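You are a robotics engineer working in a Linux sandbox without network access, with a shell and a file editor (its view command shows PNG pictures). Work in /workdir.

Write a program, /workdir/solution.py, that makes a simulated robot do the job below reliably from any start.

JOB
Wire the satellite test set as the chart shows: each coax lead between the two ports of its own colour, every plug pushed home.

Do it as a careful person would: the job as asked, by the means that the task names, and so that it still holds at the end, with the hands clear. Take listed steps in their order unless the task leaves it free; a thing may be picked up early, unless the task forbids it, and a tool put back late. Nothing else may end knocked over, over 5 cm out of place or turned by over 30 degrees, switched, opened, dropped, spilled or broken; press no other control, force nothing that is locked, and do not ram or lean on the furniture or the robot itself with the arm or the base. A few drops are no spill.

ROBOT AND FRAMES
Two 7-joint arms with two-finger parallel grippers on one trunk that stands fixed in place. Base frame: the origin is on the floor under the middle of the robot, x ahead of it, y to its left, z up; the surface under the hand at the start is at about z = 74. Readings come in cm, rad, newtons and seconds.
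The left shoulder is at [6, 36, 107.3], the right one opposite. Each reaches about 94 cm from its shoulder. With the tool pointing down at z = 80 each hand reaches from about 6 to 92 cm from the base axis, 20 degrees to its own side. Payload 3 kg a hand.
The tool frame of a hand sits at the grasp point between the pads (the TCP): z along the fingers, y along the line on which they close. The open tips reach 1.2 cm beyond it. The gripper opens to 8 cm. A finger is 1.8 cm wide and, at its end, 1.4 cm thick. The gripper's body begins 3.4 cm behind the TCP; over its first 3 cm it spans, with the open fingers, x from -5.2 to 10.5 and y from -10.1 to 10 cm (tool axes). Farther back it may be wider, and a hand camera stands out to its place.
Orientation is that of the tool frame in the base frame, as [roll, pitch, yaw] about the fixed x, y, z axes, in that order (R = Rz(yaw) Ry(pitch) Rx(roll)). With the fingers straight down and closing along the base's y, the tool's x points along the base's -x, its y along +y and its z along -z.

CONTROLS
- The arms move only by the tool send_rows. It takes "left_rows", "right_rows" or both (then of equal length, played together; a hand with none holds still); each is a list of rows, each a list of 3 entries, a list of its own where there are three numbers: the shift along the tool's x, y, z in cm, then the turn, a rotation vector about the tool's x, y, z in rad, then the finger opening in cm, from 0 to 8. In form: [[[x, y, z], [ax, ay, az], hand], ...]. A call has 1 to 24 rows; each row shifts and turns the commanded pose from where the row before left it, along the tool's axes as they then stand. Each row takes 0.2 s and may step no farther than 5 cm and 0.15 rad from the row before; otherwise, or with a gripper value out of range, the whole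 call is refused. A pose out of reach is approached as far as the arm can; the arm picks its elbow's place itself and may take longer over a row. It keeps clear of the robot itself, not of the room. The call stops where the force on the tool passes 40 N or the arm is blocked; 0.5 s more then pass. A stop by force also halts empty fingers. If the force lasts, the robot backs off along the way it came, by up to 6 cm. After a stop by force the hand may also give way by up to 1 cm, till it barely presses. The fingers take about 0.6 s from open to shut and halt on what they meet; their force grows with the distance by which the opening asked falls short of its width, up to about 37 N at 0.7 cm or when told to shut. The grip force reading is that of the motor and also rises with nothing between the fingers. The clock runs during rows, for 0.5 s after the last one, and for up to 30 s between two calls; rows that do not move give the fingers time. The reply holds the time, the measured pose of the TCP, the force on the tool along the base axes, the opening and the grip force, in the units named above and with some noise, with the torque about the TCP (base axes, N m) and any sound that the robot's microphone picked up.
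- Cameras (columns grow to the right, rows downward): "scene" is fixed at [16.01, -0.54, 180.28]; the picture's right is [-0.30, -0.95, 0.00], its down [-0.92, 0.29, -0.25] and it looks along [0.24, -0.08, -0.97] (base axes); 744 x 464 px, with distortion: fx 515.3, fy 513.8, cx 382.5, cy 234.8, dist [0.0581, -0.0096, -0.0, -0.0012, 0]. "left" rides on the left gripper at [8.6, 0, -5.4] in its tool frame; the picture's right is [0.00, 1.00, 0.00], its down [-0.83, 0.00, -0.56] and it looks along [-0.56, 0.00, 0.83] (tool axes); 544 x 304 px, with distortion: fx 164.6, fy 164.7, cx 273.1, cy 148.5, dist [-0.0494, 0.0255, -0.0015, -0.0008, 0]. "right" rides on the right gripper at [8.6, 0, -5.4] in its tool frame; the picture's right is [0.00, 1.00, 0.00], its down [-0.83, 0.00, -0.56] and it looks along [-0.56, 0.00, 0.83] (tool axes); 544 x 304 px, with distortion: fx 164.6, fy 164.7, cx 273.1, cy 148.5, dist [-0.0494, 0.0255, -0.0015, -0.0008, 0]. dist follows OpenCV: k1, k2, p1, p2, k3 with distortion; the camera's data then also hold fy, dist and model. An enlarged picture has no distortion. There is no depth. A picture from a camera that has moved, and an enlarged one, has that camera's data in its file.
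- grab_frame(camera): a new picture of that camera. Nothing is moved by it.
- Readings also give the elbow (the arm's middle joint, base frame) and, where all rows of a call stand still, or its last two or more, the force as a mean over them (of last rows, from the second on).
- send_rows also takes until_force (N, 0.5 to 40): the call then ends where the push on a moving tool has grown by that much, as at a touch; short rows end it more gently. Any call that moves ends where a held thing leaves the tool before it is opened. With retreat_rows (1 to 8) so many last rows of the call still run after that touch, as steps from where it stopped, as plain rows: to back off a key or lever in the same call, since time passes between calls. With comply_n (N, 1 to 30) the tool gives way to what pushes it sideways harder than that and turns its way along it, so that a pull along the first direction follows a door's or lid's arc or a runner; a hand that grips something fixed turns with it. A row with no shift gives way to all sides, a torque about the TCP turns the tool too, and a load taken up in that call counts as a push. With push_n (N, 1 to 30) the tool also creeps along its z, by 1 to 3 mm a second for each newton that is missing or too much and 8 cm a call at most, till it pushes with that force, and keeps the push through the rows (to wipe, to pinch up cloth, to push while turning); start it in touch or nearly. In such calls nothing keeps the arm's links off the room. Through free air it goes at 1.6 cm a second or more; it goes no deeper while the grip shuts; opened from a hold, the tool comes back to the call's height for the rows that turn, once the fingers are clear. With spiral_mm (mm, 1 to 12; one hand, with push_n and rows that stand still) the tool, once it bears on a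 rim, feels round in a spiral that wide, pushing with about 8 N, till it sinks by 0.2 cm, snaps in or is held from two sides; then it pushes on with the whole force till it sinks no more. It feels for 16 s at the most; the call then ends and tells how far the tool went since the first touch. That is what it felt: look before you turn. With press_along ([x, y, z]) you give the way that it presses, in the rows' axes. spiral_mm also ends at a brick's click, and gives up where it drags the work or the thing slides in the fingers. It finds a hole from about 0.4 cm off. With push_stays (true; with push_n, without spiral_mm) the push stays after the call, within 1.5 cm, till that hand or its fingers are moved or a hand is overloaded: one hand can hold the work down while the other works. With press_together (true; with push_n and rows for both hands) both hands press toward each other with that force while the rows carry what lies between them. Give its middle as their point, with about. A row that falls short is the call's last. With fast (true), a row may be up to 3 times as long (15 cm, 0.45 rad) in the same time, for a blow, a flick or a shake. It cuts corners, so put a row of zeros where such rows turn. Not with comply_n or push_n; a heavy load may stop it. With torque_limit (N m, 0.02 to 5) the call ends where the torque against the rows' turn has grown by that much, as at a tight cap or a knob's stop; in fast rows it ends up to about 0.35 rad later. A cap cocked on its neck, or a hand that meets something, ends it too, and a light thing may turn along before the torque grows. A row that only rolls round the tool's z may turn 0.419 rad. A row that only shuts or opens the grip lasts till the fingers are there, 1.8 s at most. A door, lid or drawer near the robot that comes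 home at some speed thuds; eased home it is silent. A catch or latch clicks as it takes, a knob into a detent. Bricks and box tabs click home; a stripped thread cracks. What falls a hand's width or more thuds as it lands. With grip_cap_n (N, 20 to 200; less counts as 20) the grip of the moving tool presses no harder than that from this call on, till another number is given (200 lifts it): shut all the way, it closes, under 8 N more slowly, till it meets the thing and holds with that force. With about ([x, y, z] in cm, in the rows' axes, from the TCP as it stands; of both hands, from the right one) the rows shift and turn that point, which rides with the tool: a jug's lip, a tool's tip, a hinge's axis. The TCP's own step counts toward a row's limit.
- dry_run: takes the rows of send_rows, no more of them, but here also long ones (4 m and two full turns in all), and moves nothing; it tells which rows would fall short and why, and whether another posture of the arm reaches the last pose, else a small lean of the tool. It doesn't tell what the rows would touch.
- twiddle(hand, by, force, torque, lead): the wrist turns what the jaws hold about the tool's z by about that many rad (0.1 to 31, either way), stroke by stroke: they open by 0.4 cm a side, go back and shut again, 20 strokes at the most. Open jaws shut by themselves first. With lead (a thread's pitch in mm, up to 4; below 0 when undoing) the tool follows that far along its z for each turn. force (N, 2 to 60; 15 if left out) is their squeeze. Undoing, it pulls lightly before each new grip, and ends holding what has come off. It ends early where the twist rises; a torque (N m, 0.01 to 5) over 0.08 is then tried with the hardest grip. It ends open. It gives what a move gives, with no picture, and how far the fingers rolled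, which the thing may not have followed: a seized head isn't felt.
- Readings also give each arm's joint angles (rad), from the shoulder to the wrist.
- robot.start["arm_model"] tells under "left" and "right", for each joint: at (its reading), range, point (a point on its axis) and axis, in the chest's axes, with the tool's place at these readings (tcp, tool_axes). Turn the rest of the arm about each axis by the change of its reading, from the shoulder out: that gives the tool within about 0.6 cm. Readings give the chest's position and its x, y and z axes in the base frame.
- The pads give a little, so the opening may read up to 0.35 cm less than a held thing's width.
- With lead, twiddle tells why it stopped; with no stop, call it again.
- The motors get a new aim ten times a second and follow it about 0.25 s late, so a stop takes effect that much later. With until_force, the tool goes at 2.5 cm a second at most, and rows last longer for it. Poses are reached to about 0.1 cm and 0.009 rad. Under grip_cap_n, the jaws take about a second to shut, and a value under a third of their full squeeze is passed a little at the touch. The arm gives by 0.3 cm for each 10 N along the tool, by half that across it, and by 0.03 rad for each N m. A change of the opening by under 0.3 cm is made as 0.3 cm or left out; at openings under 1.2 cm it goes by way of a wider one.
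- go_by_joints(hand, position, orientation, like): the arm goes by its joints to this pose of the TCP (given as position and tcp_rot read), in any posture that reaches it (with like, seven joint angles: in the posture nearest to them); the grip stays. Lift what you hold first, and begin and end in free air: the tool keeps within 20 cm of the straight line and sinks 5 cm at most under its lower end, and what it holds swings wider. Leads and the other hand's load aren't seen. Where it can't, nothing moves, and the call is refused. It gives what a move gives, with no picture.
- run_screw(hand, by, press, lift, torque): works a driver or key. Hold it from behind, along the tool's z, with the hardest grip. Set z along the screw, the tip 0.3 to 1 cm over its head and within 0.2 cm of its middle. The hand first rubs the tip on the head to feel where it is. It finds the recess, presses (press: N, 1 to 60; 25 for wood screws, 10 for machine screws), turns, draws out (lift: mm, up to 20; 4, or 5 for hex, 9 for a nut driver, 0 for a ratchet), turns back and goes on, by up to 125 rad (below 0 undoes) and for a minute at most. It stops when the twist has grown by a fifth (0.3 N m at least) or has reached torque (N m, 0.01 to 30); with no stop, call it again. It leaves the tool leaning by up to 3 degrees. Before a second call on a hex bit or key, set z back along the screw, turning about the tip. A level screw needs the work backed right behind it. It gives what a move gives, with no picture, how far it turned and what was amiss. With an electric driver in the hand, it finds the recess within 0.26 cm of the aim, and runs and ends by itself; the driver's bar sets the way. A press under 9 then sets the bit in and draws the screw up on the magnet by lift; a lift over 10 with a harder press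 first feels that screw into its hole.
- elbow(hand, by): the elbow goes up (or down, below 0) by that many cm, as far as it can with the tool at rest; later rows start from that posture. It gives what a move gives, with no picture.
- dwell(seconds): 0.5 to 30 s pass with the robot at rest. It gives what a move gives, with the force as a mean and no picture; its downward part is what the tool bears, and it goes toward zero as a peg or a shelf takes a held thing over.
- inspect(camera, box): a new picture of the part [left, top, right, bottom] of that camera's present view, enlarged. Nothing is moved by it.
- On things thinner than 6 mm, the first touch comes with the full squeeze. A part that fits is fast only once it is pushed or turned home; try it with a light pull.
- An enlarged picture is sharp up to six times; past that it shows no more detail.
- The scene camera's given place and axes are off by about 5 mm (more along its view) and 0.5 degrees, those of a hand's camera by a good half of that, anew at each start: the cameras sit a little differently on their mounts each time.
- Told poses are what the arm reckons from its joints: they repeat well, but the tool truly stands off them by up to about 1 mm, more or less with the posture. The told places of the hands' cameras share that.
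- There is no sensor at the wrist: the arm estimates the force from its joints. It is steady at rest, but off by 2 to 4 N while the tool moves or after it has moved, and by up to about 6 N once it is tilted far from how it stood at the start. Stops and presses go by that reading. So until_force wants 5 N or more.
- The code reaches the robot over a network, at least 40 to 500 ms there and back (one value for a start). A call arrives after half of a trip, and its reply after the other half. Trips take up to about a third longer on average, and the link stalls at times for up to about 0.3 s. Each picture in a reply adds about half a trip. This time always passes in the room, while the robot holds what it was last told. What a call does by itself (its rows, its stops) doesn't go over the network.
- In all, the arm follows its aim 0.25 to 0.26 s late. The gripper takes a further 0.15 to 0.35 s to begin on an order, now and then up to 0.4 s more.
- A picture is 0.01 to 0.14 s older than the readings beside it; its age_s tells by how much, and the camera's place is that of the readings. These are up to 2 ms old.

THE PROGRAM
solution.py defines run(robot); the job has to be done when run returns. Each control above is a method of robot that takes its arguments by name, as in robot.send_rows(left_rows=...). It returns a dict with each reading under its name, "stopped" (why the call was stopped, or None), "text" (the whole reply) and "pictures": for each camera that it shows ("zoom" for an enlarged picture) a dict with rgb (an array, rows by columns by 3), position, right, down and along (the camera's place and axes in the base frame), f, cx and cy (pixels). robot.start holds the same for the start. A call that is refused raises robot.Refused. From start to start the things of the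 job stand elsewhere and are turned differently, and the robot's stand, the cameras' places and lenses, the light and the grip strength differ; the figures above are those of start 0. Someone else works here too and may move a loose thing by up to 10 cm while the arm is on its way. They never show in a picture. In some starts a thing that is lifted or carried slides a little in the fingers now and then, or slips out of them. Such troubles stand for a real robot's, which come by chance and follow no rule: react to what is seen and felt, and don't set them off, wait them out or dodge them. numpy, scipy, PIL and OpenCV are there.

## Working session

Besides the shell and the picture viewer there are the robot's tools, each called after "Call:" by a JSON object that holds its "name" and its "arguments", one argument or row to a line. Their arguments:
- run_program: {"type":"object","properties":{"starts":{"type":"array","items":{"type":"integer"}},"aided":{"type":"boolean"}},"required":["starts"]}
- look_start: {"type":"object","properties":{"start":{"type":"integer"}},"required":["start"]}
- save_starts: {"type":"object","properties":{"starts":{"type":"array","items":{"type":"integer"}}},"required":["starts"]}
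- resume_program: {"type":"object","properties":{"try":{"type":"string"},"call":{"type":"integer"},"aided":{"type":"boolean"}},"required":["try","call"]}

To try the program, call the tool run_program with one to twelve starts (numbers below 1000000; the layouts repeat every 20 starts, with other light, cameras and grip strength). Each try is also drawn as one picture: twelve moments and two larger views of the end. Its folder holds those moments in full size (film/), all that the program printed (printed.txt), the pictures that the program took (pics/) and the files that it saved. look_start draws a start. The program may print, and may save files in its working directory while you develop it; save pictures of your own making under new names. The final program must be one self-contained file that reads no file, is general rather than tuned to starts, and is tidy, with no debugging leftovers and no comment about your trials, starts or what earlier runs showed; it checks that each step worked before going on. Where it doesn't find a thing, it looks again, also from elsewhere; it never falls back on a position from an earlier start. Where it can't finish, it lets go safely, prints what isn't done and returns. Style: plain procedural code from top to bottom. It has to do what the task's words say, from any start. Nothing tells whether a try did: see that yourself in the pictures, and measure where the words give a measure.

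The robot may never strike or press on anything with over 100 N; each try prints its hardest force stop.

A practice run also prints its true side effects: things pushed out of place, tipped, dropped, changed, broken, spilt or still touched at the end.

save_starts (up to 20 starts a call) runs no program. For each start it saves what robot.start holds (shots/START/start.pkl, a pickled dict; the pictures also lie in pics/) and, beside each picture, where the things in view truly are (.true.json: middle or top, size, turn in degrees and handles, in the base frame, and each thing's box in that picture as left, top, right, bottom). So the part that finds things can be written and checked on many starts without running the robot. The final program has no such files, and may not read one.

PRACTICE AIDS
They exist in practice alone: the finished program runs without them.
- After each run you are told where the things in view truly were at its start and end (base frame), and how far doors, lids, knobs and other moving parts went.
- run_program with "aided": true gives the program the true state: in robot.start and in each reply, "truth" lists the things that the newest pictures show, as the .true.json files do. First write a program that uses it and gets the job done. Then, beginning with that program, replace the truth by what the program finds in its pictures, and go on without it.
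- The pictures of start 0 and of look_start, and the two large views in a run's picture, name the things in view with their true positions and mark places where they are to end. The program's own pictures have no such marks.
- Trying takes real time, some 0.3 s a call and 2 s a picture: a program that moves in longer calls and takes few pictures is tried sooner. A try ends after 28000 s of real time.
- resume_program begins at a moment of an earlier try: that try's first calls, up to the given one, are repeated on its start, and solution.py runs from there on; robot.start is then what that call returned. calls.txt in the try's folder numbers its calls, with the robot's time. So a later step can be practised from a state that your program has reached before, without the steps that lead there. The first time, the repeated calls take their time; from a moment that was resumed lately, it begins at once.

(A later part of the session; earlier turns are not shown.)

Call:
{"name": "run_program", "arguments": {
  "starts": [120,121,122,123,124,125,126,127,128,129]
}}

```text
start 120: the program ran to its end; ended at 423 s after 226 calls; force stops 0; side effects: none; picture: runs/037_start120/film.png
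truly, at the start (base frame, cm): black coax lead middle [65.3, 26.2, 74.3]; black coax plug middle [59.9, 16.5, 74.7], turned -17.0 degrees; black coax plug middle [64.5, 15.1, 74.7], turned -17.0 degrees; green coax lead middle [43.3, 28.6, 74.3]; green coax plug middle [40.0, 18.0, 74.7], turned -5.0 degrees; green coax plug middle [44.8, 17.6, 74.7], turned -5.0 degrees; red coax lead middle [53.9, 27.5, 74.3]; red coax plug middle [50.6, 16.8, 74.7], turned -5.0 degrees; red coax plug middle [55.4, 16.4, 74.7], turned -5.0 degrees; yellow coax lead middle [69.0, -45.3, 74.3]; yellow coax plug middle [62.7, -36.2, 74.7], turned 22.0 degrees; yellow coax plug middle [67.1, -34.4, 74.7], turned 22.0 degrees; white coax lead middle [45.0, -49.1, 74.3]; white coax plug middle [44.4, -38.0, 74.7], turned -9.0 degrees; white coax plug middle [49.1, -38.8, 74.7], turned -9.0 degrees; wiring chart middle [78.2, -3.3, 87.3], turned -87.0 degrees
truly, at the end (base frame, cm): black coax lead middle [65.4, -7.6, 82.6]; black coax plug middle [60.4, 1.3, 81.5], turned 121.0 degrees; black coax plug middle [59.7, -15.7, 79.1], turned -65.0 degrees; green coax lead middle [55.5, -11.9, 86.5]; green coax plug middle [59.7, -22.9, 79.1], turned -7.0 degrees; green coax plug middle [56.8, 1.3, 81.5], turned 127.0 degrees; red coax lead middle [51.8, -8.0, 82.9]; red coax plug middle [59.7, -12.1, 79.1], turned -44.0 degrees; red coax plug middle [53.2, 1.3, 81.5], turned 133.0 degrees; yellow coax lead middle [58.6, -7.4, 83.9]; yellow coax plug middle [59.7, -19.3, 79.1], turned 77.0 degrees; yellow coax plug middle [49.6, 1.3, 81.5], turned -95.0 degrees; white coax lead middle [47.8, -20.0, 85.6]; white coax plug middle [43.9, -11.5, 79.5], turned -127.0 degrees; white coax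 plug middle [55.7, -22.9, 79.1], turned 82.0 degrees

start 121: the program ran to its end; ended at 524 s after 252 calls; force stops 0; side effects: none; picture: runs/037_start121/film.png
truly, at the start (base frame, cm): black coax lead middle [60.9, 48.7, 74.3]; black coax plug middle [61.0, 37.6, 74.7], turned 13.0 degrees; black coax plug middle [65.6, 38.6, 74.7], turned 13.0 degrees; green coax lead middle [37.8, 49.1, 74.3]; green coax plug middle [38.0, 38.0, 74.7], turned 13.0 degrees; green coax plug middle [42.7, 39.1, 74.7], turned 13.0 degrees; red coax lead middle [51.0, 50.6, 74.3]; red coax plug middle [48.4, 39.7, 74.7], turned -1.0 degrees; red coax plug middle [53.2, 39.6, 74.7], turned -1.0 degrees; yellow coax lead middle [64.9, -25.9, 74.3]; yellow coax plug middle [57.6, -17.4, 74.7], turned 28.0 degrees; yellow coax plug middle [61.9, -15.1, 74.7], turned 28.0 degrees; white coax lead middle [40.5, -24.7, 74.3]; white coax plug middle [42.6, -13.8, 74.7], turned -23.0 degrees; white coax plug middle [47.0, -15.7, 74.7], turned -23.0 degrees; wiring chart middle [84.3, 0.1, 87.3], turned -87.0 degrees
truly, at the end (base frame, cm): black coax lead middle [56.1, 13.4, 80.4]; black coax plug middle [59.8, 4.2, 79.1], turned -31.0 degrees; black coax plug middle [60.4, 21.3, 81.5], turned 129.0 degrees; green coax lead middle [55.4, 8.2, 86.5]; green coax plug middle [59.7, -2.9, 79.1], turned -1.0 degrees; green coax plug middle [56.8, 21.3, 81.5], turned 128.0 degrees; red coax lead middle [52.5, 12.5, 81.1]; red coax plug middle [59.7, 7.9, 79.1], turned -39.0 degrees; red coax plug middle [53.2, 21.3, 81.5], turned 133.0 degrees; yellow coax lead middle [58.0, 12.6, 81.8]; yellow coax plug middle [59.7, 0.7, 79.1], turned 82.0 degrees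; yellow coax plug middle [49.6, 21.3, 81.5], turned -88.0 degrees; white coax lead middle [49.3, 1.7, 87.6]; white coax plug middle [43.9, 8.5, 79.5], turned -128.0 degrees; white coax plug middle [55.7, -2.9, 79.1], turned 84.0 degrees

start 122: the program ran to its end; ended at 446 s after 237 calls; force stops 0; side effects: none; picture: runs/037_start122/film.png
truly, at the start (base frame, cm): black coax lead middle [57.7, 46.7, 74.5]; black coax plug middle [57.8, 35.5, 74.7], turned 10.0 degrees; black coax plug middle [62.4, 36.6, 74.7], turned 14.0 degrees; green coax lead middle [34.9, 49.2, 74.3]; green coax plug middle [34.2, 38.1, 74.7], turned 8.0 degrees; green coax plug middle [38.9, 38.8, 74.7], turned 9.0 degrees; red coax lead middle [53.2, 45.6, 74.3]; red coax plug middle [45.9, 37.1, 74.7], turned -28.0 degrees; red coax plug middle [50.1, 34.8, 74.7], turned -28.0 degrees; yellow coax lead middle [57.1, -30.2, 74.3]; yellow coax plug middle [52.2, -20.1, 74.7], turned 13.0 degrees; yellow coax plug middle [56.9, -19.0, 74.7], turned 13.0 degrees; white coax lead middle [44.0, -27.1, 74.3]; white coax plug middle [42.5, -16.1, 74.7], turned -5.0 degrees; white coax plug middle [47.3, -16.5, 74.7], turned -5.0 degrees; wiring chart middle [74.7, 6.8, 87.3], turned -96.0 degrees
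truly, at the end (base frame, cm): black coax lead middle [60.3, 12.5, 82.8]; black coax plug middle [55.4, 21.3, 81.5], turned 129.0 degrees; black coax plug middle [54.7, 4.3, 79.1], turned -58.0 degrees; green coax lead middle [50.0, 8.2, 85.9]; green coax plug middle [54.7, -2.9, 79.1], turned -7.0 degrees; green coax plug middle [51.8, 21.3, 81.5], turned 123.0 degrees; red coax lead middle [56.2, 16.7, 82.6]; red coax plug middle [48.2, 21.3, 81.5], turned 123.0 degrees; red coax plug middle [54.7, 7.9, 79.1], turned -33.0 degrees; yellow coax lead middle [47.5, 10.4, 81.2]; yellow coax plug middle [44.6, 21.3, 81.5], turned -133.0 degrees; yellow coax plug middle [54.7, 0.7, 79.1], turned 83.0 degrees; white coax lead middle [42.5, -0.1, 85.8]; white coax plug middle [38.9, 8.5, 79.5], turned -115.0 degrees; white coax plug middle [50.7, -2.9, 79.1], turned 84.0 degrees

start 123: the program ran to its end; ended at 482 s after 227 calls; force stops 0; side effects: none; picture: runs/037_start123/film.png
truly, at the start (base frame, cm): black coax lead middle [69.3, 38.4, 74.3]; black coax plug middle [64.1, 28.5, 74.7], turned -15.0 degrees; black coax plug middle [68.8, 27.3, 74.7], turned -15.0 degrees; green coax lead middle [38.6, 35.2, 74.3]; green coax plug middle [38.9, 24.0, 74.7], turned 14.0 degrees; green coax plug middle [43.5, 25.2, 74.7], turned 14.0 degrees; red coax lead middle [51.9, 40.2, 74.3]; red coax plug middle [53.6, 29.1, 74.7], turned 21.0 degrees; red coax plug middle [58.0, 30.9, 74.7], turned 21.0 degrees; yellow coax lead middle [71.0, -35.6, 74.3]; yellow coax plug middle [67.9, -24.9, 74.7], turned 4.0 degrees; yellow coax plug middle [72.7, -24.6, 74.7], turned 4.0 degrees; white coax lead middle [53.3, -37.9, 74.3]; white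 coax plug middle [52.9, -26.8, 74.7], turned -10.0 degrees; white coax plug middle [57.6, -27.6, 74.7], turned -10.0 degrees; wiring chart middle [89.4, -11.9, 87.3], turned -96.0 degrees
truly, at the end (base frame, cm): black coax lead middle [60.1, 2.4, 83.8]; black coax plug middle [64.7, -5.7, 79.1], turned -46.0 degrees; black coax plug middle [65.4, 11.3, 81.5], turned 128.0 degrees; green coax lead middle [60.0, -1.7, 85.8]; green coax plug middle [64.7, -12.9, 79.1], turned -25.0 degrees; green coax plug middle [61.8, 11.4, 81.5], turned 128.0 degrees; red coax lead middle [66.4, 6.7, 82.6]; red coax plug middle [58.2, 11.3, 81.5], turned 128.0 degrees; red coax plug middle [64.7, -2.1, 79.1], turned -61.0 degrees; yellow coax lead middle [63.8, 2.8, 84.0]; yellow coax plug middle [64.7, -9.3, 79.1], turned 82.0 degrees; yellow coax plug middle [54.6, 11.3, 81.5], turned -95.0 degrees; white coax lead middle [52.3, -10.2, 84.5]; white coax plug middle [48.9, -1.5, 79.5], turned -125.0 degrees; white coax plug middle [60.7, -12.9, 79.1], turned 83.0 degrees

start 124: the program ran to its end; ended at 446 s after 229 calls; force stops 0; side effects: none; picture: runs/037_start124/film.png
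truly, at the start (base frame, cm): black coax lead middle [68.1, 27.5, 74.3]; black coax plug middle [68.1, 16.3, 74.7], turned 12.0 degrees; black coax plug middle [72.8, 17.4, 74.7], turned 12.0 degrees; green coax lead middle [42.2, 27.4, 74.3]; green coax plug middle [43.6, 16.3, 74.7], turned 20.0 degrees; green coax plug middle [48.2, 17.9, 74.7], turned 20.0 degrees; red coax lead middle [59.5, 30.9, 74.3]; red coax plug middle [54.7, 20.8, 74.7], turned -13.0 degrees; red coax plug middle [59.4, 19.7, 74.7], turned -13.0 degrees; yellow coax lead middle [64.3, -48.8, 74.3]; yellow coax plug middle [61.3, -38.0, 74.7], turned 3.0 degrees; yellow coax plug middle [66.1, -37.8, 74.7], turned 3.0 degrees; white coax lead middle [56.8, -48.1, 74.3]; white coax plug middle [50.4, -39.1, 74.7], turned 23.0 degrees; white coax plug middle [54.8, -37.2, 74.7], turned 23.0 degrees; wiring chart middle [85.6, -21.8, 87.3], turned -101.0 degrees
truly, at the end (base frame, cm): black coax lead middle [60.3, -7.8, 86.2]; black coax plug middle [64.7, -15.7, 79.1], turned -54.0 degrees; black coax plug middle [65.4, 1.3, 81.5], turned 128.0 degrees; green coax lead middle [60.1, -11.8, 86.6]; green coax plug middle [64.7, -22.9, 79.1], turned -43.0 degrees; green coax plug middle [61.8, 1.3, 81.5], turned 128.0 degrees; red coax lead middle [61.7, -7.3, 88.5]; red coax plug middle [64.7, -12.1, 79.1], turned 32.0 degrees; red coax plug middle [58.2, 1.3, 81.5], turned 127.0 degrees; yellow coax lead middle [63.8, -7.2, 84.6]; yellow coax plug middle [64.7, -19.3, 79.1], turned 82.0 degrees; yellow coax plug middle [54.6, 1.3, 81.5], turned -99.0 degrees; white coax lead middle [53.1, -20.1, 85.5]; white coax plug middle [49.0, -11.6, 79.5], turned -123.0 degrees; white coax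 plug middle [60.7, -22.9, 79.1], turned 72.0 degrees; wiring chart middle [85.6, -21.8, 87.3], turned -101.0 degrees

start 125: the program ran to its end; ended at 552 s after 300 calls; force stops 0; side effects: none; picture: runs/037_start125/film.png
truly, at the start (base frame, cm): black coax lead middle [70.5, 39.4, 74.3]; black coax plug middle [66.1, 29.1, 74.7], turned -10.0 degrees; black coax plug middle [70.9, 28.2, 74.7], turned -10.0 degrees; green coax lead middle [44.5, 43.3, 74.3]; green coax plug middle [43.4, 32.2, 74.7], turned 7.0 degrees; green coax plug middle [48.1, 32.7, 74.7], turned 7.0 degrees; red coax lead middle [62.0, 40.3, 74.3]; red coax plug middle [55.8, 31.0, 74.7], turned -22.0 degrees; red coax plug middle [60.2, 29.3, 74.7], turned -22.0 degrees; yellow coax lead middle [63.8, -33.5, 74.3]; yellow coax plug middle [67.4, -22.9, 74.7], turned -31.0 degrees; yellow coax plug middle [71.5, -25.4, 74.7], turned -31.0 degrees; white coax lead middle [49.7, -31.3, 74.3]; white coax plug middle [49.1, -20.2, 74.7], turned -10.0 degrees; white coax plug middle [53.9, -21.0, 74.7], turned -10.0 degrees
truly, at the end (base frame, cm): black coax lead middle [69.4, 8.0, 80.6]; black coax plug middle [65.4, 16.3, 81.5], turned 128.0 degrees; black coax plug middle [64.7, -0.7, 79.1], turned -68.0 degrees; green coax lead middle [60.3, 3.2, 86.3]; green coax plug middle [64.7, -7.8, 79.1], turned -5.0 degrees; green coax plug middle [61.8, 16.3, 81.5], turned 129.0 degrees; red coax lead middle [56.9, 6.9, 82.9]; red coax plug middle [64.7, 2.9, 79.1], turned -29.0 degrees; red coax plug middle [58.2, 16.3, 81.5], turned 132.0 degrees; yellow coax lead middle [63.6, 7.7, 83.0]; yellow coax plug middle [64.7, -4.3, 79.1], turned 81.0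 degrees; yellow coax plug middle [54.6, 16.3, 81.5], turned -98.0 degrees; white coax lead middle [52.1, -5.3, 83.7]; white coax plug middle [48.9, 3.5, 79.5], turned -105.0 degrees; white coax plug middle [60.7, -7.9, 79.1], turned 82.0 degrees

start 126: the program ran to its end; ended at 522 s after 226 calls; force stops 0; side effects: none; picture: runs/037_start126/film.png
truly, at the start (base frame, cm): black coax lead middle [64.1, 25.1, 74.3]; black coax plug middle [64.3, 14.0, 74.7], turned 13.0 degrees; black coax plug middle [69.0, 15.1, 74.7], turned 13.0 degrees; green coax lead middle [46.1, 30.9, 74.3]; green coax plug middle [43.8, 19.9, 74.7], turned 0.0 degrees; green coax plug middle [48.6, 20.0, 74.7], turned 0.0 degrees; red coax lead middle [55.4, 26.6, 74.3]; red coax plug middle [53.2, 15.7, 74.7], turned 1.0 degrees; red coax plug middle [58.0, 15.8, 74.7], turned 1.0 degrees; yellow coax lead middle [61.5, -50.7, 74.3]; yellow coax plug middle [58.4, -40.0, 74.7], turned 3.0 degrees; yellow coax plug middle [63.2, -39.7, 74.7], turned 3.0 degrees; white coax lead middle [47.7, -47.8, 74.3]; white coax plug middle [46.6, -36.7, 74.7], turned -7.0 degrees; white coax plug middle [51.4, -37.3, 74.7], turned -7.0 degrees; wiring chart middle [87.1, -4.5, 87.3], turned -105.0 degrees
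truly, at the end (base frame, cm): black coax lead middle [70.7, -7.5, 83.5]; black coax plug middle [65.4, 1.3, 81.5], turned 128.0 degrees; black coax plug middle [64.7, -15.6, 79.1], turned -64.0 degrees; green coax lead middle [60.4, -11.8, 86.3]; green coax plug middle [64.7, -22.9, 79.1], turned -18.0 degrees; green coax plug middle [61.8, 1.3, 81.5], turned 128.0 degrees; red coax lead middle [66.7, -3.6, 83.9]; red coax plug middle [58.2, 1.3, 81.5], turned 128.0 degrees; red coax plug middle [64.7, -12.1, 79.1], turned -72.0 degrees; yellow coax lead middle [57.5, -9.8, 81.4]; yellow coax plug middle [54.6, 1.3, 81.5], turned -127.0 degrees; yellow coax plug middle [64.7, -19.3, 79.1], turned 76.0 degrees; white coax lead middle [53.9, -18.9, 87.3]; white coax plug middle [48.9, -11.5, 79.5], turned -126.0 degrees; white coax plug middle [60.7, -22.9, 79.1], turned 77.0 degrees

start 127: the program ran to its end; ended at 526 s after 230 calls; force stops 0; side effects: none; picture: runs/037_start127/film.png
truly, at the start (base frame, cm): black coax lead middle [67.0, 35.1, 74.3]; black coax plug middle [62.5, 24.9, 74.7], turned -11.0 degrees; black coax plug middle [67.2, 23.9, 74.7], turned -11.0 degrees; green coax lead middle [42.7, 34.0, 74.3]; green coax plug middle [36.9, 24.1, 74.7], turned -26.0 degrees; green coax plug middle [41.0, 23.4, 74.7], turned -18.0 degrees; red coax lead middle [49.6, 29.8, 74.3]; red coax plug middle [47.9, 18.8, 74.7], turned 3.0 degrees; red coax plug middle [52.7, 19.1, 74.7], turned 4.0 degrees; yellow coax lead middle [57.0, -43.8, 74.3]; yellow coax plug middle [61.0, -33.4, 74.7], turned -34.0 degrees; yellow coax plug middle [65.0, -36.1, 74.7], turned -34.0 degrees; white coax lead middle [37.0, -42.4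, 74.3]; white coax plug middle [38.9, -31.5, 74.7], turned -22.0 degrees; white coax plug middle [43.3, -33.3, 74.7], turned -22.0 degrees; wiring chart middle [79.6, -6.4, 87.3], turned -96.0 degrees
truly, at the end (base frame, cm): black coax lead middle [54.9, -2.5, 83.7]; black coax plug middle [59.7, -10.7, 79.1], turned -56.0 degrees; black coax plug middle [60.4, 6.3, 81.5], turned 128.0 degrees; green coax lead middle [62.2, -5.5, 83.3]; green coax plug middle [56.8, 6.3, 81.5], turned 123.0 degrees; green coax plug middle [59.7, -17.9, 79.1], turned -47.0 degrees; red coax lead middle [52.0, -2.7, 82.0]; red coax plug middle [59.7, -7.1, 79.1], turned -44.0 degrees; red coax plug middle [53.2, 6.3, 81.5], turned 132.0 degrees; yellow coax lead middle [58.6, -2.4, 83.1]; yellow coax plug middle [59.7, -14.3, 79.1], turned 78.0 degrees; yellow coax plug middle [49.6, 6.3, 81.5], turned -93.0 degrees; white coax lead middle [51.5, -11.0, 88.1]; white coax plug middle [43.9, -6.6, 79.5], turned -137.0 degrees; white coax plug middle [55.7, -17.9, 79.1], turned 83.0 degrees

start 128: the program ran to its end; ended at 524 s after 233 calls; force stops 0; side effects: none; picture: runs/037_start128/film.png
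truly, at the start (base frame, cm): black coax lead middle [70.7, 41.0, 74.3]; black coax plug middle [66.4, 30.7, 74.7], turned -11.0 degrees; black coax plug middle [71.1, 29.8, 74.7], turned -11.0 degrees; green coax lead middle [34.2, 39.0, 74.3]; green coax plug middle [36.1, 28.0, 74.7], turned 22.0 degrees; green coax plug middle [40.6, 29.8, 74.7], turned 22.0 degrees; red coax lead middle [52.6, 43.0, 74.3]; red coax plug middle [52.5, 31.9, 74.7], turned 12.0 degrees; red coax plug middle [57.2, 32.8, 74.7], turned 12.0 degrees; yellow coax lead middle [59.3, -35.8, 74.3]; yellow coax plug middle [57.7, -24.8, 74.7], turned -4.0 degrees; yellow coax plug middle [62.5, -25.1, 74.7], turned -4.0 degrees; white coax lead middle [43.2, -36.4, 74.3]; white coax plug middle [45.6, -25.5, 74.7], turned -25.0 degrees; white coax plug middle [50.0, -27.6, 74.7], turned -25.0 degrees; wiring chart middle [80.4, -3.9, 87.3], turned -101.0 degrees
truly, at the end (base frame, cm): black coax lead middle [65.6, 7.3, 83.6]; black coax plug middle [60.4, 16.3, 81.5], turned 128.0 degrees; black coax plug middle [59.7, -0.7, 79.1], turned -71.0 degrees; green coax lead middle [55.3, 3.1, 86.4]; green coax plug middle [59.7, -7.9, 79.1], turned -12.0 degrees; green coax plug middle [56.8, 16.3, 81.5], turned 123.0 degrees; red coax lead middle [52.0, 7.2, 82.1]; red coax plug middle [59.7, 2.9, 79.1], turned -36.0 degrees; red coax plug middle [53.2, 16.3, 81.5], turned 136.0 degrees; yellow coax lead middle [52.2, 5.0, 81.7]; yellow coax plug middle [49.6, 16.3, 81.5], turned -103.0 degrees; yellow coax plug middle [59.7, -4.3, 79.1], turned 82.0 degrees; white coax lead middle [47.8, -5.0, 85.6]; white coax plug middle [43.9, 3.5, 79.5], turned -123.0 degrees; white coax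 plug middle [55.7, -7.9, 79.1], turned 83.0 degrees

start 129: the program ran to its end; ended at 432 s after 226 calls; force stops 0; side effects: none; picture: runs/037_start129/film.png
truly, at the start (base frame, cm): black coax lead middle [64.9, 48.8, 74.3]; black coax plug middle [58.7, 39.6, 74.7], turned -21.0 degrees; black coax plug middle [63.2, 37.8, 74.7], turned -21.0 degrees; green coax lead middle [36.4, 49.4, 74.3]; green coax plug middle [36.0, 38.3, 74.7], turned 10.0 degrees; green coax plug middle [40.7, 39.2, 74.7], turned 10.0 degrees; red coax lead middle [53.4, 49.0, 74.3]; red coax plug middle [46.4, 40.3, 74.7], turned -26.0 degrees; red coax plug middle [50.7, 38.1, 74.7], turned -26.0 degrees; yellow coax lead middle [52.6, -24.9, 74.3]; yellow coax plug middle [55.1, -14.1, 74.7], turned -26.0 degrees; yellow coax plug middle [59.5, -16.2, 74.7], turned -26.0 degrees; white coax lead middle [47.5, -31.0, 74.4]; white coax plug middle [42.5, -21.0, 74.7], turned 14.0 degrees; white coax plug middle [47.2, -19.9, 74.7], turned 7.0 degrees; wiring chart middle [78.3, 7.2, 87.3], turned -98.0 degrees
truly, at the end (base frame, cm): black coax lead middle [50.4, 11.8, 86.0]; black coax plug middle [54.7, 4.3, 79.1], turned -15.0 degrees; black coax plug middle [55.4, 21.3, 81.5], turned 126.0 degrees; green coax lead middle [50.9, 8.0, 87.1]; green coax plug middle [54.7, -2.9, 79.1], turned 8.0 degrees; green coax plug middle [51.8, 21.3, 81.5], turned 123.0 degrees; red coax lead middle [46.7, 11.7, 83.4]; red coax plug middle [54.7, 7.9, 79.1], turned -23.0 degrees; red coax plug middle [48.2, 21.3, 81.5], turned 128.0 degrees; yellow coax lead middle [48.5, 10.1, 87.1]; yellow coax plug middle [44.6, 21.3, 81.5], turned -123.0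 degrees; yellow coax plug middle [54.7, 0.7, 79.1], turned 82.0 degrees; white coax lead middle [42.2, -0.4, 83.5]; white coax plug middle [38.9, 8.5, 79.5], turned -101.0 degrees; white coax plug middle [50.7, -2.9, 79.1], turned 82.0 degrees
```

Call:
{"name": "run_program", "arguments": {
  "starts": [130,131,132,133,134,135,136,137,138,139]
}}

```text
start 130: the program ran to its end; ended at 567 s after 260 calls; force stops 1, the hardest at 40 N; side effects: none; picture: runs/038_start130/film.png
truly, at the start (base frame, cm): black coax lead middle [69.1, 28.0, 74.3]; black coax plug middle [66.4, 17.2, 74.7], turned -2.0 degrees; black coax plug middle [71.2, 17.0, 74.7], turned -2.0 degrees; green coax lead middle [33.6, 40.9, 74.3]; green coax plug middle [36.1, 30.0, 74.7], turned 25.0 degrees; green coax plug middle [40.4, 32.0, 74.7], turned 25.0 degrees; red coax lead middle [55.0, 35.3, 74.3]; red coax plug middle [48.3, 26.4, 74.7], turned -24.0 degrees; red coax plug middle [52.7, 24.4, 74.7], turned -24.0 degrees; yellow coax lead middle [51.8, -36.9, 74.4]; yellow coax plug middle [55.5, -26.6, 74.7], turned -29.0 degrees; yellow coax plug middle [57.9, -28.0, 74.7], turned -23.0 degrees; white coax lead middle [45.4, -38.7, 74.4]; white coax plug middle [41.0, -28.4, 74.7], turned 11.0 degrees; white coax plug middle [45.9, -27.6, 74.7], turned 9.0 degrees; wiring chart middle [75.8, -9.2, 87.3], turned -99.0 degrees
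truly, at the end (base frame, cm): black coax lead middle [60.4, 2.4, 83.3]; black coax plug middle [55.4, 11.3, 81.5], turned 124.0 degrees; black coax plug middle [54.7, -5.7, 79.1], turned -69.0 degrees; green coax lead middle [49.3, -1.5, 83.1]; green coax plug middle [54.6, -12.9, 79.2], turned -5.0 degrees; green coax plug middle [51.8, 11.3, 81.5], turned 129.0 degrees; red coax lead middle [46.9, 2.1, 82.0]; red coax plug middle [54.7, -2.1, 79.1], turned -28.0 degrees; red coax plug middle [48.2, 11.3, 81.5], turned 127.0 degrees; yellow coax lead middle [47.0, 0.2, 81.7]; yellow coax plug middle [44.6, 11.3, 81.5], turned -133.0 degrees; yellow coax plug middle [54.7, -9.3, 79.1], turned 82.0 degrees; white coax lead middle [48.8, -3.6, 83.2]; white coax plug middle [50.7, -12.9, 79.1], turned 83.0 degrees; white coax plug middle [38.9, -1.5, 79.5], turned -88.0 degrees

start 131: the program ran to its end; ended at 431 s after 228 calls; force stops 0; side effects: none; picture: runs/038_start131/film.png
truly, at the start (base frame, cm): black coax lead middle [54.8, 37.3, 74.3]; black coax plug middle [57.2, 26.4, 74.7], turned 25.0 degrees; black coax plug middle [61.5, 28.4, 74.7], turned 25.0 degrees; green coax lead middle [33.9, 35.0, 74.3]; green coax plug middle [30.0, 24.5, 74.7], turned -8.0 degrees; green coax plug middle [34.7, 23.9, 74.7], turned -8.0 degrees; red coax lead middle [43.2, 38.5, 74.3]; red coax plug middle [42.4, 27.4, 74.7], turned 9.0 degrees; red coax plug middle [47.1, 28.1, 74.7], turned 9.0 degrees; yellow coax lead middle [50.5, -35.1, 74.4]; yellow coax plug middle [51.7, -24.1, 74.7], turned -16.0 degrees; yellow coax plug middle [56.3, -25.6, 74.7], turned -20.0 degrees; white coax lead middle [44.7, -37.7, 74.4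]; white coax plug middle [38.1, -28.6, 74.7], turned 23.0 degrees; white coax plug middle [42.6, -26.8, 74.7], turned 23.0 degrees; wiring chart middle [77.5, -5.1, 87.3], turned -103.0 degrees
truly, at the end (base frame, cm): black coax lead middle [59.0, 3.0, 80.8]; black coax plug middle [55.4, 11.3, 81.5], turned 128.0 degrees; black coax plug middle [54.7, -5.7, 79.1], turned -27.0 degrees; green coax lead middle [49.6, -1.7, 85.1]; green coax plug middle [54.7, -12.9, 79.1], turned -41.0 degrees; green coax plug middle [51.8, 11.3, 81.5], turned 122.0 degrees; red coax lead middle [46.9, 1.6, 83.6]; red coax plug middle [54.7, -2.1, 79.1], turned -24.0 degrees; red coax plug middle [48.2, 11.3, 81.5], turned 133.0 degrees; yellow coax lead middle [53.3, 2.5, 82.6]; yellow coax plug middle [54.7, -9.3, 79.1], turned 83.0 degrees; yellow coax plug middle [44.6, 11.3, 81.5], turned -99.0 degrees; white coax lead middle [41.8, -10.3, 83.4]; white coax plug middle [38.9, -1.5, 79.5], turned -131.0 degrees; white coax plug middle [50.7, -12.9, 79.1], turned 83.0 degrees

start 132: the program ran to its end; ended at 417 s after 235 calls; force stops 0; side effects: none; picture: runs/038_start132/film.png
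truly, at the start (base frame, cm): black coax lead middle [68.8, 42.6, 74.3]; black coax plug middle [62.0, 33.9, 74.7], turned -26.0 degrees; black coax plug middle [66.3, 31.8, 74.7], turned -26.0 degrees; green coax lead middle [42.1, 42.7, 74.3]; green coax plug middle [39.1, 32.0, 74.7], turned -3.0 degrees; green coax plug middle [43.9, 31.7, 74.7], turned -3.0 degrees; red coax lead middle [50.6, 39.1, 74.3]; red coax plug middle [48.8, 28.1, 74.7], turned 3.0 degrees; red coax plug middle [53.5, 28.4, 74.7], turned 3.0 degrees; yellow coax lead middle [55.7, -30.5, 74.3]; yellow coax plug middle [54.3, -19.5, 74.7], turned -6.0 degrees; yellow coax plug middle [59.1, -20.0, 74.7], turned -6.0 degrees; white coax lead middle [42.6, -33.9, 74.3]; white coax plug middle [39.6, -23.2, 74.7], turned 3.0 degrees; white coax plug middle [44.4, -22.9, 74.7], turned 3.0 degrees; wiring chart middle [81.8, 6.0, 87.3], turned -89.0 degrees
truly, at the end (base frame, cm): black coax lead middle [65.6, 7.2, 83.8]; black coax plug middle [60.4, 16.3, 81.5], turned 128.0 degrees; black coax plug middle [59.7, -0.7, 79.1], turned -74.0 degrees; green coax lead middle [55.2, 3.1, 86.1]; green coax plug middle [59.7, -7.9, 79.1], turned -19.0 degrees; green coax plug middle [56.8, 16.3, 81.5], turned 128.0 degrees; red coax lead middle [52.2, 7.0, 82.2]; red coax plug middle [59.7, 2.9, 79.1], turned -22.0 degrees; red coax plug middle [53.2, 16.3, 81.5], turned 138.0 degrees; yellow coax lead middle [52.2, 5.1, 81.8]; yellow coax plug middle [49.6, 16.3, 81.5], turned -121.0 degrees; yellow coax plug middle [59.7, -4.3, 79.1], turned 82.0 degrees; white coax lead middle [48.8, -3.8, 87.3]; white coax plug middle [43.9, 3.5, 79.5], turned -126.0 degrees; white coax plug middle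 [55.7, -7.9, 79.1], turned 84.0 degrees

start 133: the program ran to its end; ended at 525 s after 231 calls; force stops 0; side effects: none; picture: runs/038_start133/film.png
truly, at the start (base frame, cm): black coax lead middle [64.1, 26.0, 74.3]; black coax plug middle [61.3, 15.2, 74.7], turned -2.0 degrees; black coax plug middle [66.1, 15.1, 74.7], turned -2.0 degrees; green coax lead middle [36.2, 25.7, 74.3]; green coax plug middle [35.7, 14.6, 74.7], turned 9.0 degrees; green coax plug middle [40.4, 15.4, 74.7], turned 10.0 degrees; red coax lead middle [49.6, 28.3, 74.3]; red coax plug middle [50.8, 17.2, 74.7], turned 19.0 degrees; red coax plug middle [55.3, 18.7, 74.7], turned 19.0 degrees; yellow coax lead middle [56.5, -47.3, 74.3]; yellow coax plug middle [54.8, -36.3, 74.7], turned -3.0 degrees; yellow coax plug middle [59.5, -36.6, 74.7], turned -3.0 degrees; white coax lead middle [46.4, -44.7, 74.3]; white coax plug middle [44.2, -33.8, 74.7], turned -1.0 degrees; white coax plug middle [49.0, -33.9, 74.7], turned -1.0 degrees; splitter carton middle [91.0, 38.0, 78.5], turned -87.0 degrees
truly, at the end (base frame, cm): black coax lead middle [65.8, -7.4, 83.7]; black coax plug middle [60.4, 1.3, 81.5], turned 126.0 degrees; black coax plug middle [59.8, -15.6, 79.1], turned -68.0 degrees; green coax lead middle [56.9, -11.8, 87.7]; green coax plug middle [59.7, -22.9, 79.1], turned 28.0 degrees; green coax plug middle [56.8, 1.3, 81.5], turned 123.0 degrees; red coax lead middle [61.7, -3.6, 84.1]; red coax plug middle [53.2, 1.3, 81.5], turned 128.0 degrees; red coax plug middle [59.7, -12.1, 79.1], turned -71.0 degrees; yellow coax lead middle [52.6, -9.6, 81.1]; yellow coax plug middle [49.6, 1.3, 81.5], turned -132.0 degrees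; yellow coax plug middle [59.7, -19.3, 79.1], turned 77.0 degrees; white coax lead middle [51.1, -16.4, 88.3]; white coax plug middle [43.9, -11.5, 79.5], turned -128.0 degrees; white coax plug middle [55.7, -22.9, 79.1], turned 78.0 degrees

start 134: the program ran to its end; ended at 403 s after 229 calls; force stops 0; side effects: none; picture: runs/038_start134/film.png
truly, at the start (base frame, cm): black coax lead middle [59.9, 37.1, 74.3]; black coax plug middle [56.0, 26.7, 74.7], turned -8.0 degrees; black coax plug middle [60.8, 26.0, 74.7], turned -8.0 degrees; green coax lead middle [42.4, 36.6, 74.4]; green coax plug middle [35.7, 27.3, 74.7], turned -24.0 degrees; green coax plug middle [40.3, 26.0, 74.7], turned -25.0 degrees; red coax lead middle [49.3, 41.2, 74.4]; red coax plug middle [46.8, 30.6, 74.7], turned 4.0 degrees; red coax plug middle [51.5, 30.1, 74.7], turned -3.0 degrees; yellow coax lead middle [53.3, -37.5, 74.3]; yellow coax plug middle [48.4, -27.5, 74.7], turned 14.0 degrees; yellow coax plug middle [53.0, -26.4, 74.7], turned 14.0 degrees; white coax lead middle [41.6, -38.8, 74.3]; white coax plug middle [37.2, -28.6, 74.7], turned 11.0 degrees; white coax plug middle [41.9, -27.7, 74.7], turned 11.0 degrees; wiring chart middle [77.6, 4.0, 87.3], turned -101.0 degrees
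truly, at the end (base frame, cm): black coax lead middle [60.0, 2.6, 82.0]; black coax plug middle [55.4, 11.3, 81.5], turned 121.0 degrees; black coax plug middle [54.7, -5.7, 79.1], turned -68.0 degrees; green coax lead middle [57.0, -0.4, 83.4]; green coax plug middle [51.8, 11.3, 81.5], turned 122.0 degrees; green coax plug middle [54.7, -12.9, 79.1], turned -25.0 degrees; red coax lead middle [47.2, 2.0, 82.1]; red coax plug middle [54.7, -2.1, 79.1], turned -26.0 degrees; red coax plug middle [48.2, 11.3, 81.5], turned 138.0 degrees; yellow coax lead middle [47.1, 0.0, 81.7]; yellow coax plug middle [44.6, 11.3, 81.5], turned -117.0 degrees; yellow coax plug middle [54.7, -9.3, 79.1], turned 82.0 degrees; white coax lead middle [43.0, -9.8, 85.7]; white coax plug middle [38.9, -1.5, 79.5], turned -115.0 degrees; white coax plug middle [50.7, -12.9, 79.1], turned 82.0 degrees

start 135: the program ran to its end; ended at 421 s after 227 calls; force stops 0; side effects: none; picture: runs/038_start135/film.png
truly, at the start (base frame, cm): black coax lead middle [71.0, 42.4, 74.3]; black coax plug middle [67.0, 31.9, 74.7], turned -8.0 degrees; black coax plug middle [71.8, 31.2, 74.7], turned -8.0 degrees; green coax lead middle [39.3, 41.4, 74.3]; green coax plug middle [40.7, 30.3, 74.7], turned 20.0 degrees; green coax plug middle [45.2, 31.9, 74.7], turned 20.0 degrees; red coax lead middle [58.4, 41.1, 74.3]; red coax plug middle [55.8, 30.2, 74.7], turned -1.0 degrees; red coax plug middle [60.6, 30.1, 74.7], turned -1.0 degrees; yellow coax lead middle [64.5, -29.3, 74.3]; yellow coax plug middle [61.8, -18.5, 74.7], turned 2.0 degrees; yellow coax plug middle [66.6, -18.3, 74.7], turned 2.0 degrees; white coax lead middle [51.0, -36.5, 74.3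]; white coax plug middle [49.6, -25.4, 74.7], turned -5.0 degrees; white coax plug middle [54.4, -25.9, 74.7], turned -5.0 degrees; wiring chart middle [85.9, 4.5, 87.3], turned -98.0 degrees
truly, at the end (base frame, cm): black coax lead middle [70.5, 7.3, 83.7]; black coax plug middle [65.4, 16.3, 81.5], turned 128.0 degrees; black coax plug middle [64.7, -0.7, 79.1], turned -72.0 degrees; green coax lead middle [61.1, 3.1, 87.1]; green coax plug middle [64.7, -7.9, 79.1], turned 1.0 degrees; green coax plug middle [61.8, 16.3, 81.5], turned 126.0 degrees; red coax lead middle [57.1, 7.1, 82.1]; red coax plug middle [64.7, 2.9, 79.1], turned -32.0 degrees; red coax plug middle [58.2, 16.3, 81.5], turned 132.0 degrees; yellow coax lead middle [57.0, 5.1, 81.7]; yellow coax plug middle [54.6, 16.3, 81.5], turned -121.0 degrees; yellow coax plug middle [64.7, -4.3, 79.1], turned 83.0 degrees; white coax lead middle [52.1, -5.3, 83.1]; white coax plug middle [48.9, 3.5, 79.5], turned -102.0 degrees; white coax plug middle [60.7, -7.9, 79.1], turned 82.0 degrees

start 136: the program ran to its end; ended at 408 s after 228 calls; force stops 0; side effects: none; picture: runs/038_start136/film.png
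truly, at the start (base frame, cm): black coax lead middle [67.8, 38.8, 74.3]; black coax plug middle [67.4, 27.6, 74.7], turned 10.0 degrees; black coax plug middle [72.1, 28.4, 74.7], turned 10.0 degrees; green coax lead middle [39.2, 36.1, 74.3]; green coax plug middle [41.4, 25.2, 74.7], turned 24.0 degrees; green coax plug middle [45.8, 27.2, 74.7], turned 24.0 degrees; red coax lead middle [60.2, 38.4, 74.3]; red coax plug middle [57.5, 27.6, 74.7], turned -2.0 degrees; red coax plug middle [62.3, 27.5, 74.7], turned -2.0 degrees; yellow coax lead middle [72.3, -37.6, 74.3]; yellow coax plug middle [65.0, -29.2, 74.7], turned 28.0 degrees; yellow coax plug middle [69.3, -26.9, 74.7], turned 28.0 degrees; white coax lead middle [42.3, -34.3, 74.3]; white coax plug middle [43.2, -23.2, 74.7], turned -17.0 degrees; white coax plug middle [47.8, -24.6, 74.7], turned -17.0 degrees; wiring chart middle [84.5, -6.2, 87.3], turned -92.0 degrees
truly, at the end (base frame, cm): black coax lead middle [60.0, 2.3, 84.4]; black coax plug middle [64.7, -5.7, 79.1], turned -46.0 degrees; black coax plug middle [65.4, 11.3, 81.5], turned 128.0 degrees; green coax lead middle [60.5, -1.9, 86.6]; green coax plug middle [64.7, -12.9, 79.1], turned -12.0 degrees; green coax plug middle [61.8, 11.3, 81.5], turned 129.0 degrees; red coax lead middle [56.9, 1.9, 82.9]; red coax plug middle [64.7, -2.1, 79.1], turned -32.0 degrees; red coax plug middle [58.2, 11.3, 81.5], turned 138.0 degrees; yellow coax lead middle [63.7, 2.7, 83.7]; yellow coax plug middle [64.7, -9.3, 79.1], turned 83.0 degrees; yellow coax plug middle [54.6, 11.3, 81.5], turned -91.0 degrees; white coax lead middle [52.5, -10.1, 85.3]; white coax plug middle [48.9, -1.5, 79.5], turned -115.0 degrees; white coax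 plug middle [60.7, -12.9, 79.1], turned 83.0 degrees

start 137: the program ran to its end; ended at 454 s after 259 calls; force stops 0; side effects: none; picture: runs/038_start137/film.png
truly, at the start (base frame, cm): black coax lead middle [64.1, 31.8, 74.3]; black coax plug middle [65.2, 20.7, 74.7], turned 18.0 degrees; black coax plug middle [69.7, 22.2, 74.7], turned 18.0 degrees; green coax lead middle [26.2, 33.6, 74.3]; green coax plug middle [29.5, 23.0, 74.7], turned 30.0 degrees; green coax plug middle [33.7, 25.3, 74.7], turned 30.0 degrees; red coax lead middle [42.9, 36.5, 74.3]; red coax plug middle [45.9, 25.8, 74.7], turned 28.0 degrees; red coax plug middle [50.1, 28.0, 74.7], turned 28.0 degrees; yellow coax lead middle [65.9, -35.4, 74.3]; yellow coax plug middle [59.0, -26.7, 74.7], turned 26.0 degrees; yellow coax plug middle [63.3, -24.6, 74.7], turned 26.0 degrees; white coax lead middle [43.0, -35.1, 74.3]; white coax plug middle [40.1, -24.4, 74.7], turned 3.0 degrees; white coax plug middle [44.9, -24.2, 74.7], turned 3.0 degrees; wiring chart middle [79.7, -10.4, 87.3], turned -87.0 degrees
truly, at the end (base frame, cm): black coax lead middle [59.4, 3.0, 81.3]; black coax plug middle [55.4, 11.3, 81.5], turned 122.0 degrees; black coax plug middle [54.7, -5.7, 79.1], turned -19.0 degrees; green coax lead middle [50.2, -2.0, 86.4]; green coax plug middle [54.7, -12.9, 79.1], turned -1.0 degrees; green coax plug middle [51.8, 11.3, 81.5], turned 128.0 degrees; red coax lead middle [56.3, 6.7, 82.0]; red coax plug middle [48.2, 11.3, 81.5], turned 134.0 degrees; red coax plug middle [54.7, -2.1, 79.1], turned -68.0 degrees; yellow coax lead middle [53.6, 2.8, 83.3]; yellow coax plug middle [54.7, -9.3, 79.1], turned 82.0 degrees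; yellow coax plug middle [44.6, 11.3, 81.5], turned -99.0 degrees; white coax lead middle [42.8, -9.9, 85.8]; white coax plug middle [38.9, -1.5, 79.5], turned -123.0 degrees; white coax plug middle [50.7, -12.9, 79.1], turned 82.0 degrees

start 138: the program ran to its end; ended at 390 s after 226 calls; force stops 0; side effects: none; picture: runs/038_start138/film.png
truly, at the start (base frame, cm): black coax lead middle [72.0, 49.9, 74.3]; black coax plug middle [67.3, 39.8, 74.7], turned -12.0 degrees; black coax plug middle [72.0, 38.8, 74.7], turned -12.0 degrees; green coax lead middle [44.7, 48.5, 74.3]; green coax plug middle [44.0, 37.4, 74.7], turned 9.0 degrees; green coax plug middle [48.8, 38.1, 74.7], turned 9.0 degrees; red coax lead middle [64.3, 49.1, 74.3]; red coax plug middle [56.7, 41.0, 74.7], turned -31.0 degrees; red coax plug middle [60.8, 38.5, 74.7], turned -31.0 degrees; yellow coax lead middle [60.9, -26.8, 74.3]; yellow coax plug middle [61.7, -15.7, 74.7], turned -17.0 degrees; yellow coax plug middle [66.3, -17.1, 74.7], turned -17.0 degrees; white coax lead middle [51.2, -32.6, 74.3]; white coax plug middle [52.0, -21.5, 74.7], turned -16.0 degrees; white coax plug middle [56.6, -22.9, 74.7], turned -16.0 degrees; wiring chart middle [88.5, 3.3, 87.3], turned -82.0 degrees
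truly, at the end (base frame, cm): black coax lead middle [60.1, 12.7, 82.3]; black coax plug middle [64.7, 4.3, 79.1], turned -49.0 degrees; black coax plug middle [65.4, 21.3, 81.5], turned 128.0 degrees; green coax lead middle [60.7, 8.2, 86.7]; green coax plug middle [64.7, -2.9, 79.1], turned -3.0 degrees; green coax plug middle [61.8, 21.3, 81.5], turned 127.0 degrees; red coax lead middle [66.7, 16.8, 83.4]; red coax plug middle [58.2, 21.3, 81.5], turned 133.0 degrees; red coax plug middle [64.7, 7.9, 79.1], turned -52.0 degrees; yellow coax lead middle [57.4, 9.7, 83.3]; yellow coax plug middle [54.6, 21.3, 81.5], turned -116.0 degrees; yellow coax plug middle [64.7, 0.7, 79.1], turned 83.0 degrees; white coax lead middle [54.2, 1.6, 87.6]; white coax plug middle [48.9, 8.5, 79.5], turned -127.0 degrees; white coax plug middle [60.7, -2.9, 79.1], turned 86.0 degrees

start 139: the program ran to its end; ended at 412 s after 236 calls; force stops 0; side effects: none; picture: runs/038_start139/film.png
truly, at the start (base frame, cm): black coax lead middle [52.0, 36.7, 74.4]; black coax plug middle [54.9, 25.5, 74.7], turned 23.0 degrees; black coax plug middle [58.7, 28.4, 74.7], turned 25.0 degrees; green coax lead middle [38.7, 35.6, 74.3]; green coax plug middle [34.9, 25.1, 74.7], turned -8.0 degrees; green coax plug middle [39.6, 24.5, 74.7], turned -8.0 degrees; red coax lead middle [48.3, 36.7, 74.4]; red coax plug middle [44.8, 26.0, 74.7], turned -4.0 degrees; red coax plug middle [49.5, 25.7, 74.7], turned -12.0 degrees; yellow coax lead middle [51.0, -38.8, 74.3]; yellow coax plug middle [50.0, -27.7, 74.7], turned -7.0 degrees; yellow coax plug middle [54.7, -28.3, 74.7], turned -7.0 degrees; white coax lead middle [43.5, -34.4, 74.3]; white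 coax plug middle [41.4, -23.5, 74.7], turned -2.0 degrees; white coax plug middle [46.2, -23.6, 74.7], turned -2.0 degrees; wiring chart middle [81.1, -5.5, 87.3], turned -96.0 degrees
truly, at the end (base frame, cm): black coax lead middle [59.2, 3.0, 81.3]; black coax plug middle [55.4, 11.3, 81.5], turned 123.0 degrees; black coax plug middle [54.7, -5.7, 79.1], turned -11.0 degrees; green coax lead middle [50.1, -1.8, 86.2]; green coax plug middle [54.7, -12.9, 79.1], turned -6.0 degrees; green coax plug middle [51.8, 11.3, 81.5], turned 118.0 degrees; red coax lead middle [47.1, 2.0, 82.1]; red coax plug middle [54.7, -2.1, 79.1], turned -25.0 degrees; red coax plug middle [48.2, 11.3, 81.5], turned 133.0 degrees; yellow coax lead middle [47.1, 0.1, 81.7]; yellow coax plug middle [44.6, 11.4, 81.5], turned -139.0 degrees; yellow coax plug middle [54.7, -9.3, 79.1], turned 82.0 degrees; white coax lead middle [46.1, -6.2, 88.2]; white coax plug middle [38.9, -1.5, 79.5], turned -134.0 degrees; white coax plug middle [50.7, -12.9, 79.1], turned 84.0 degrees
```

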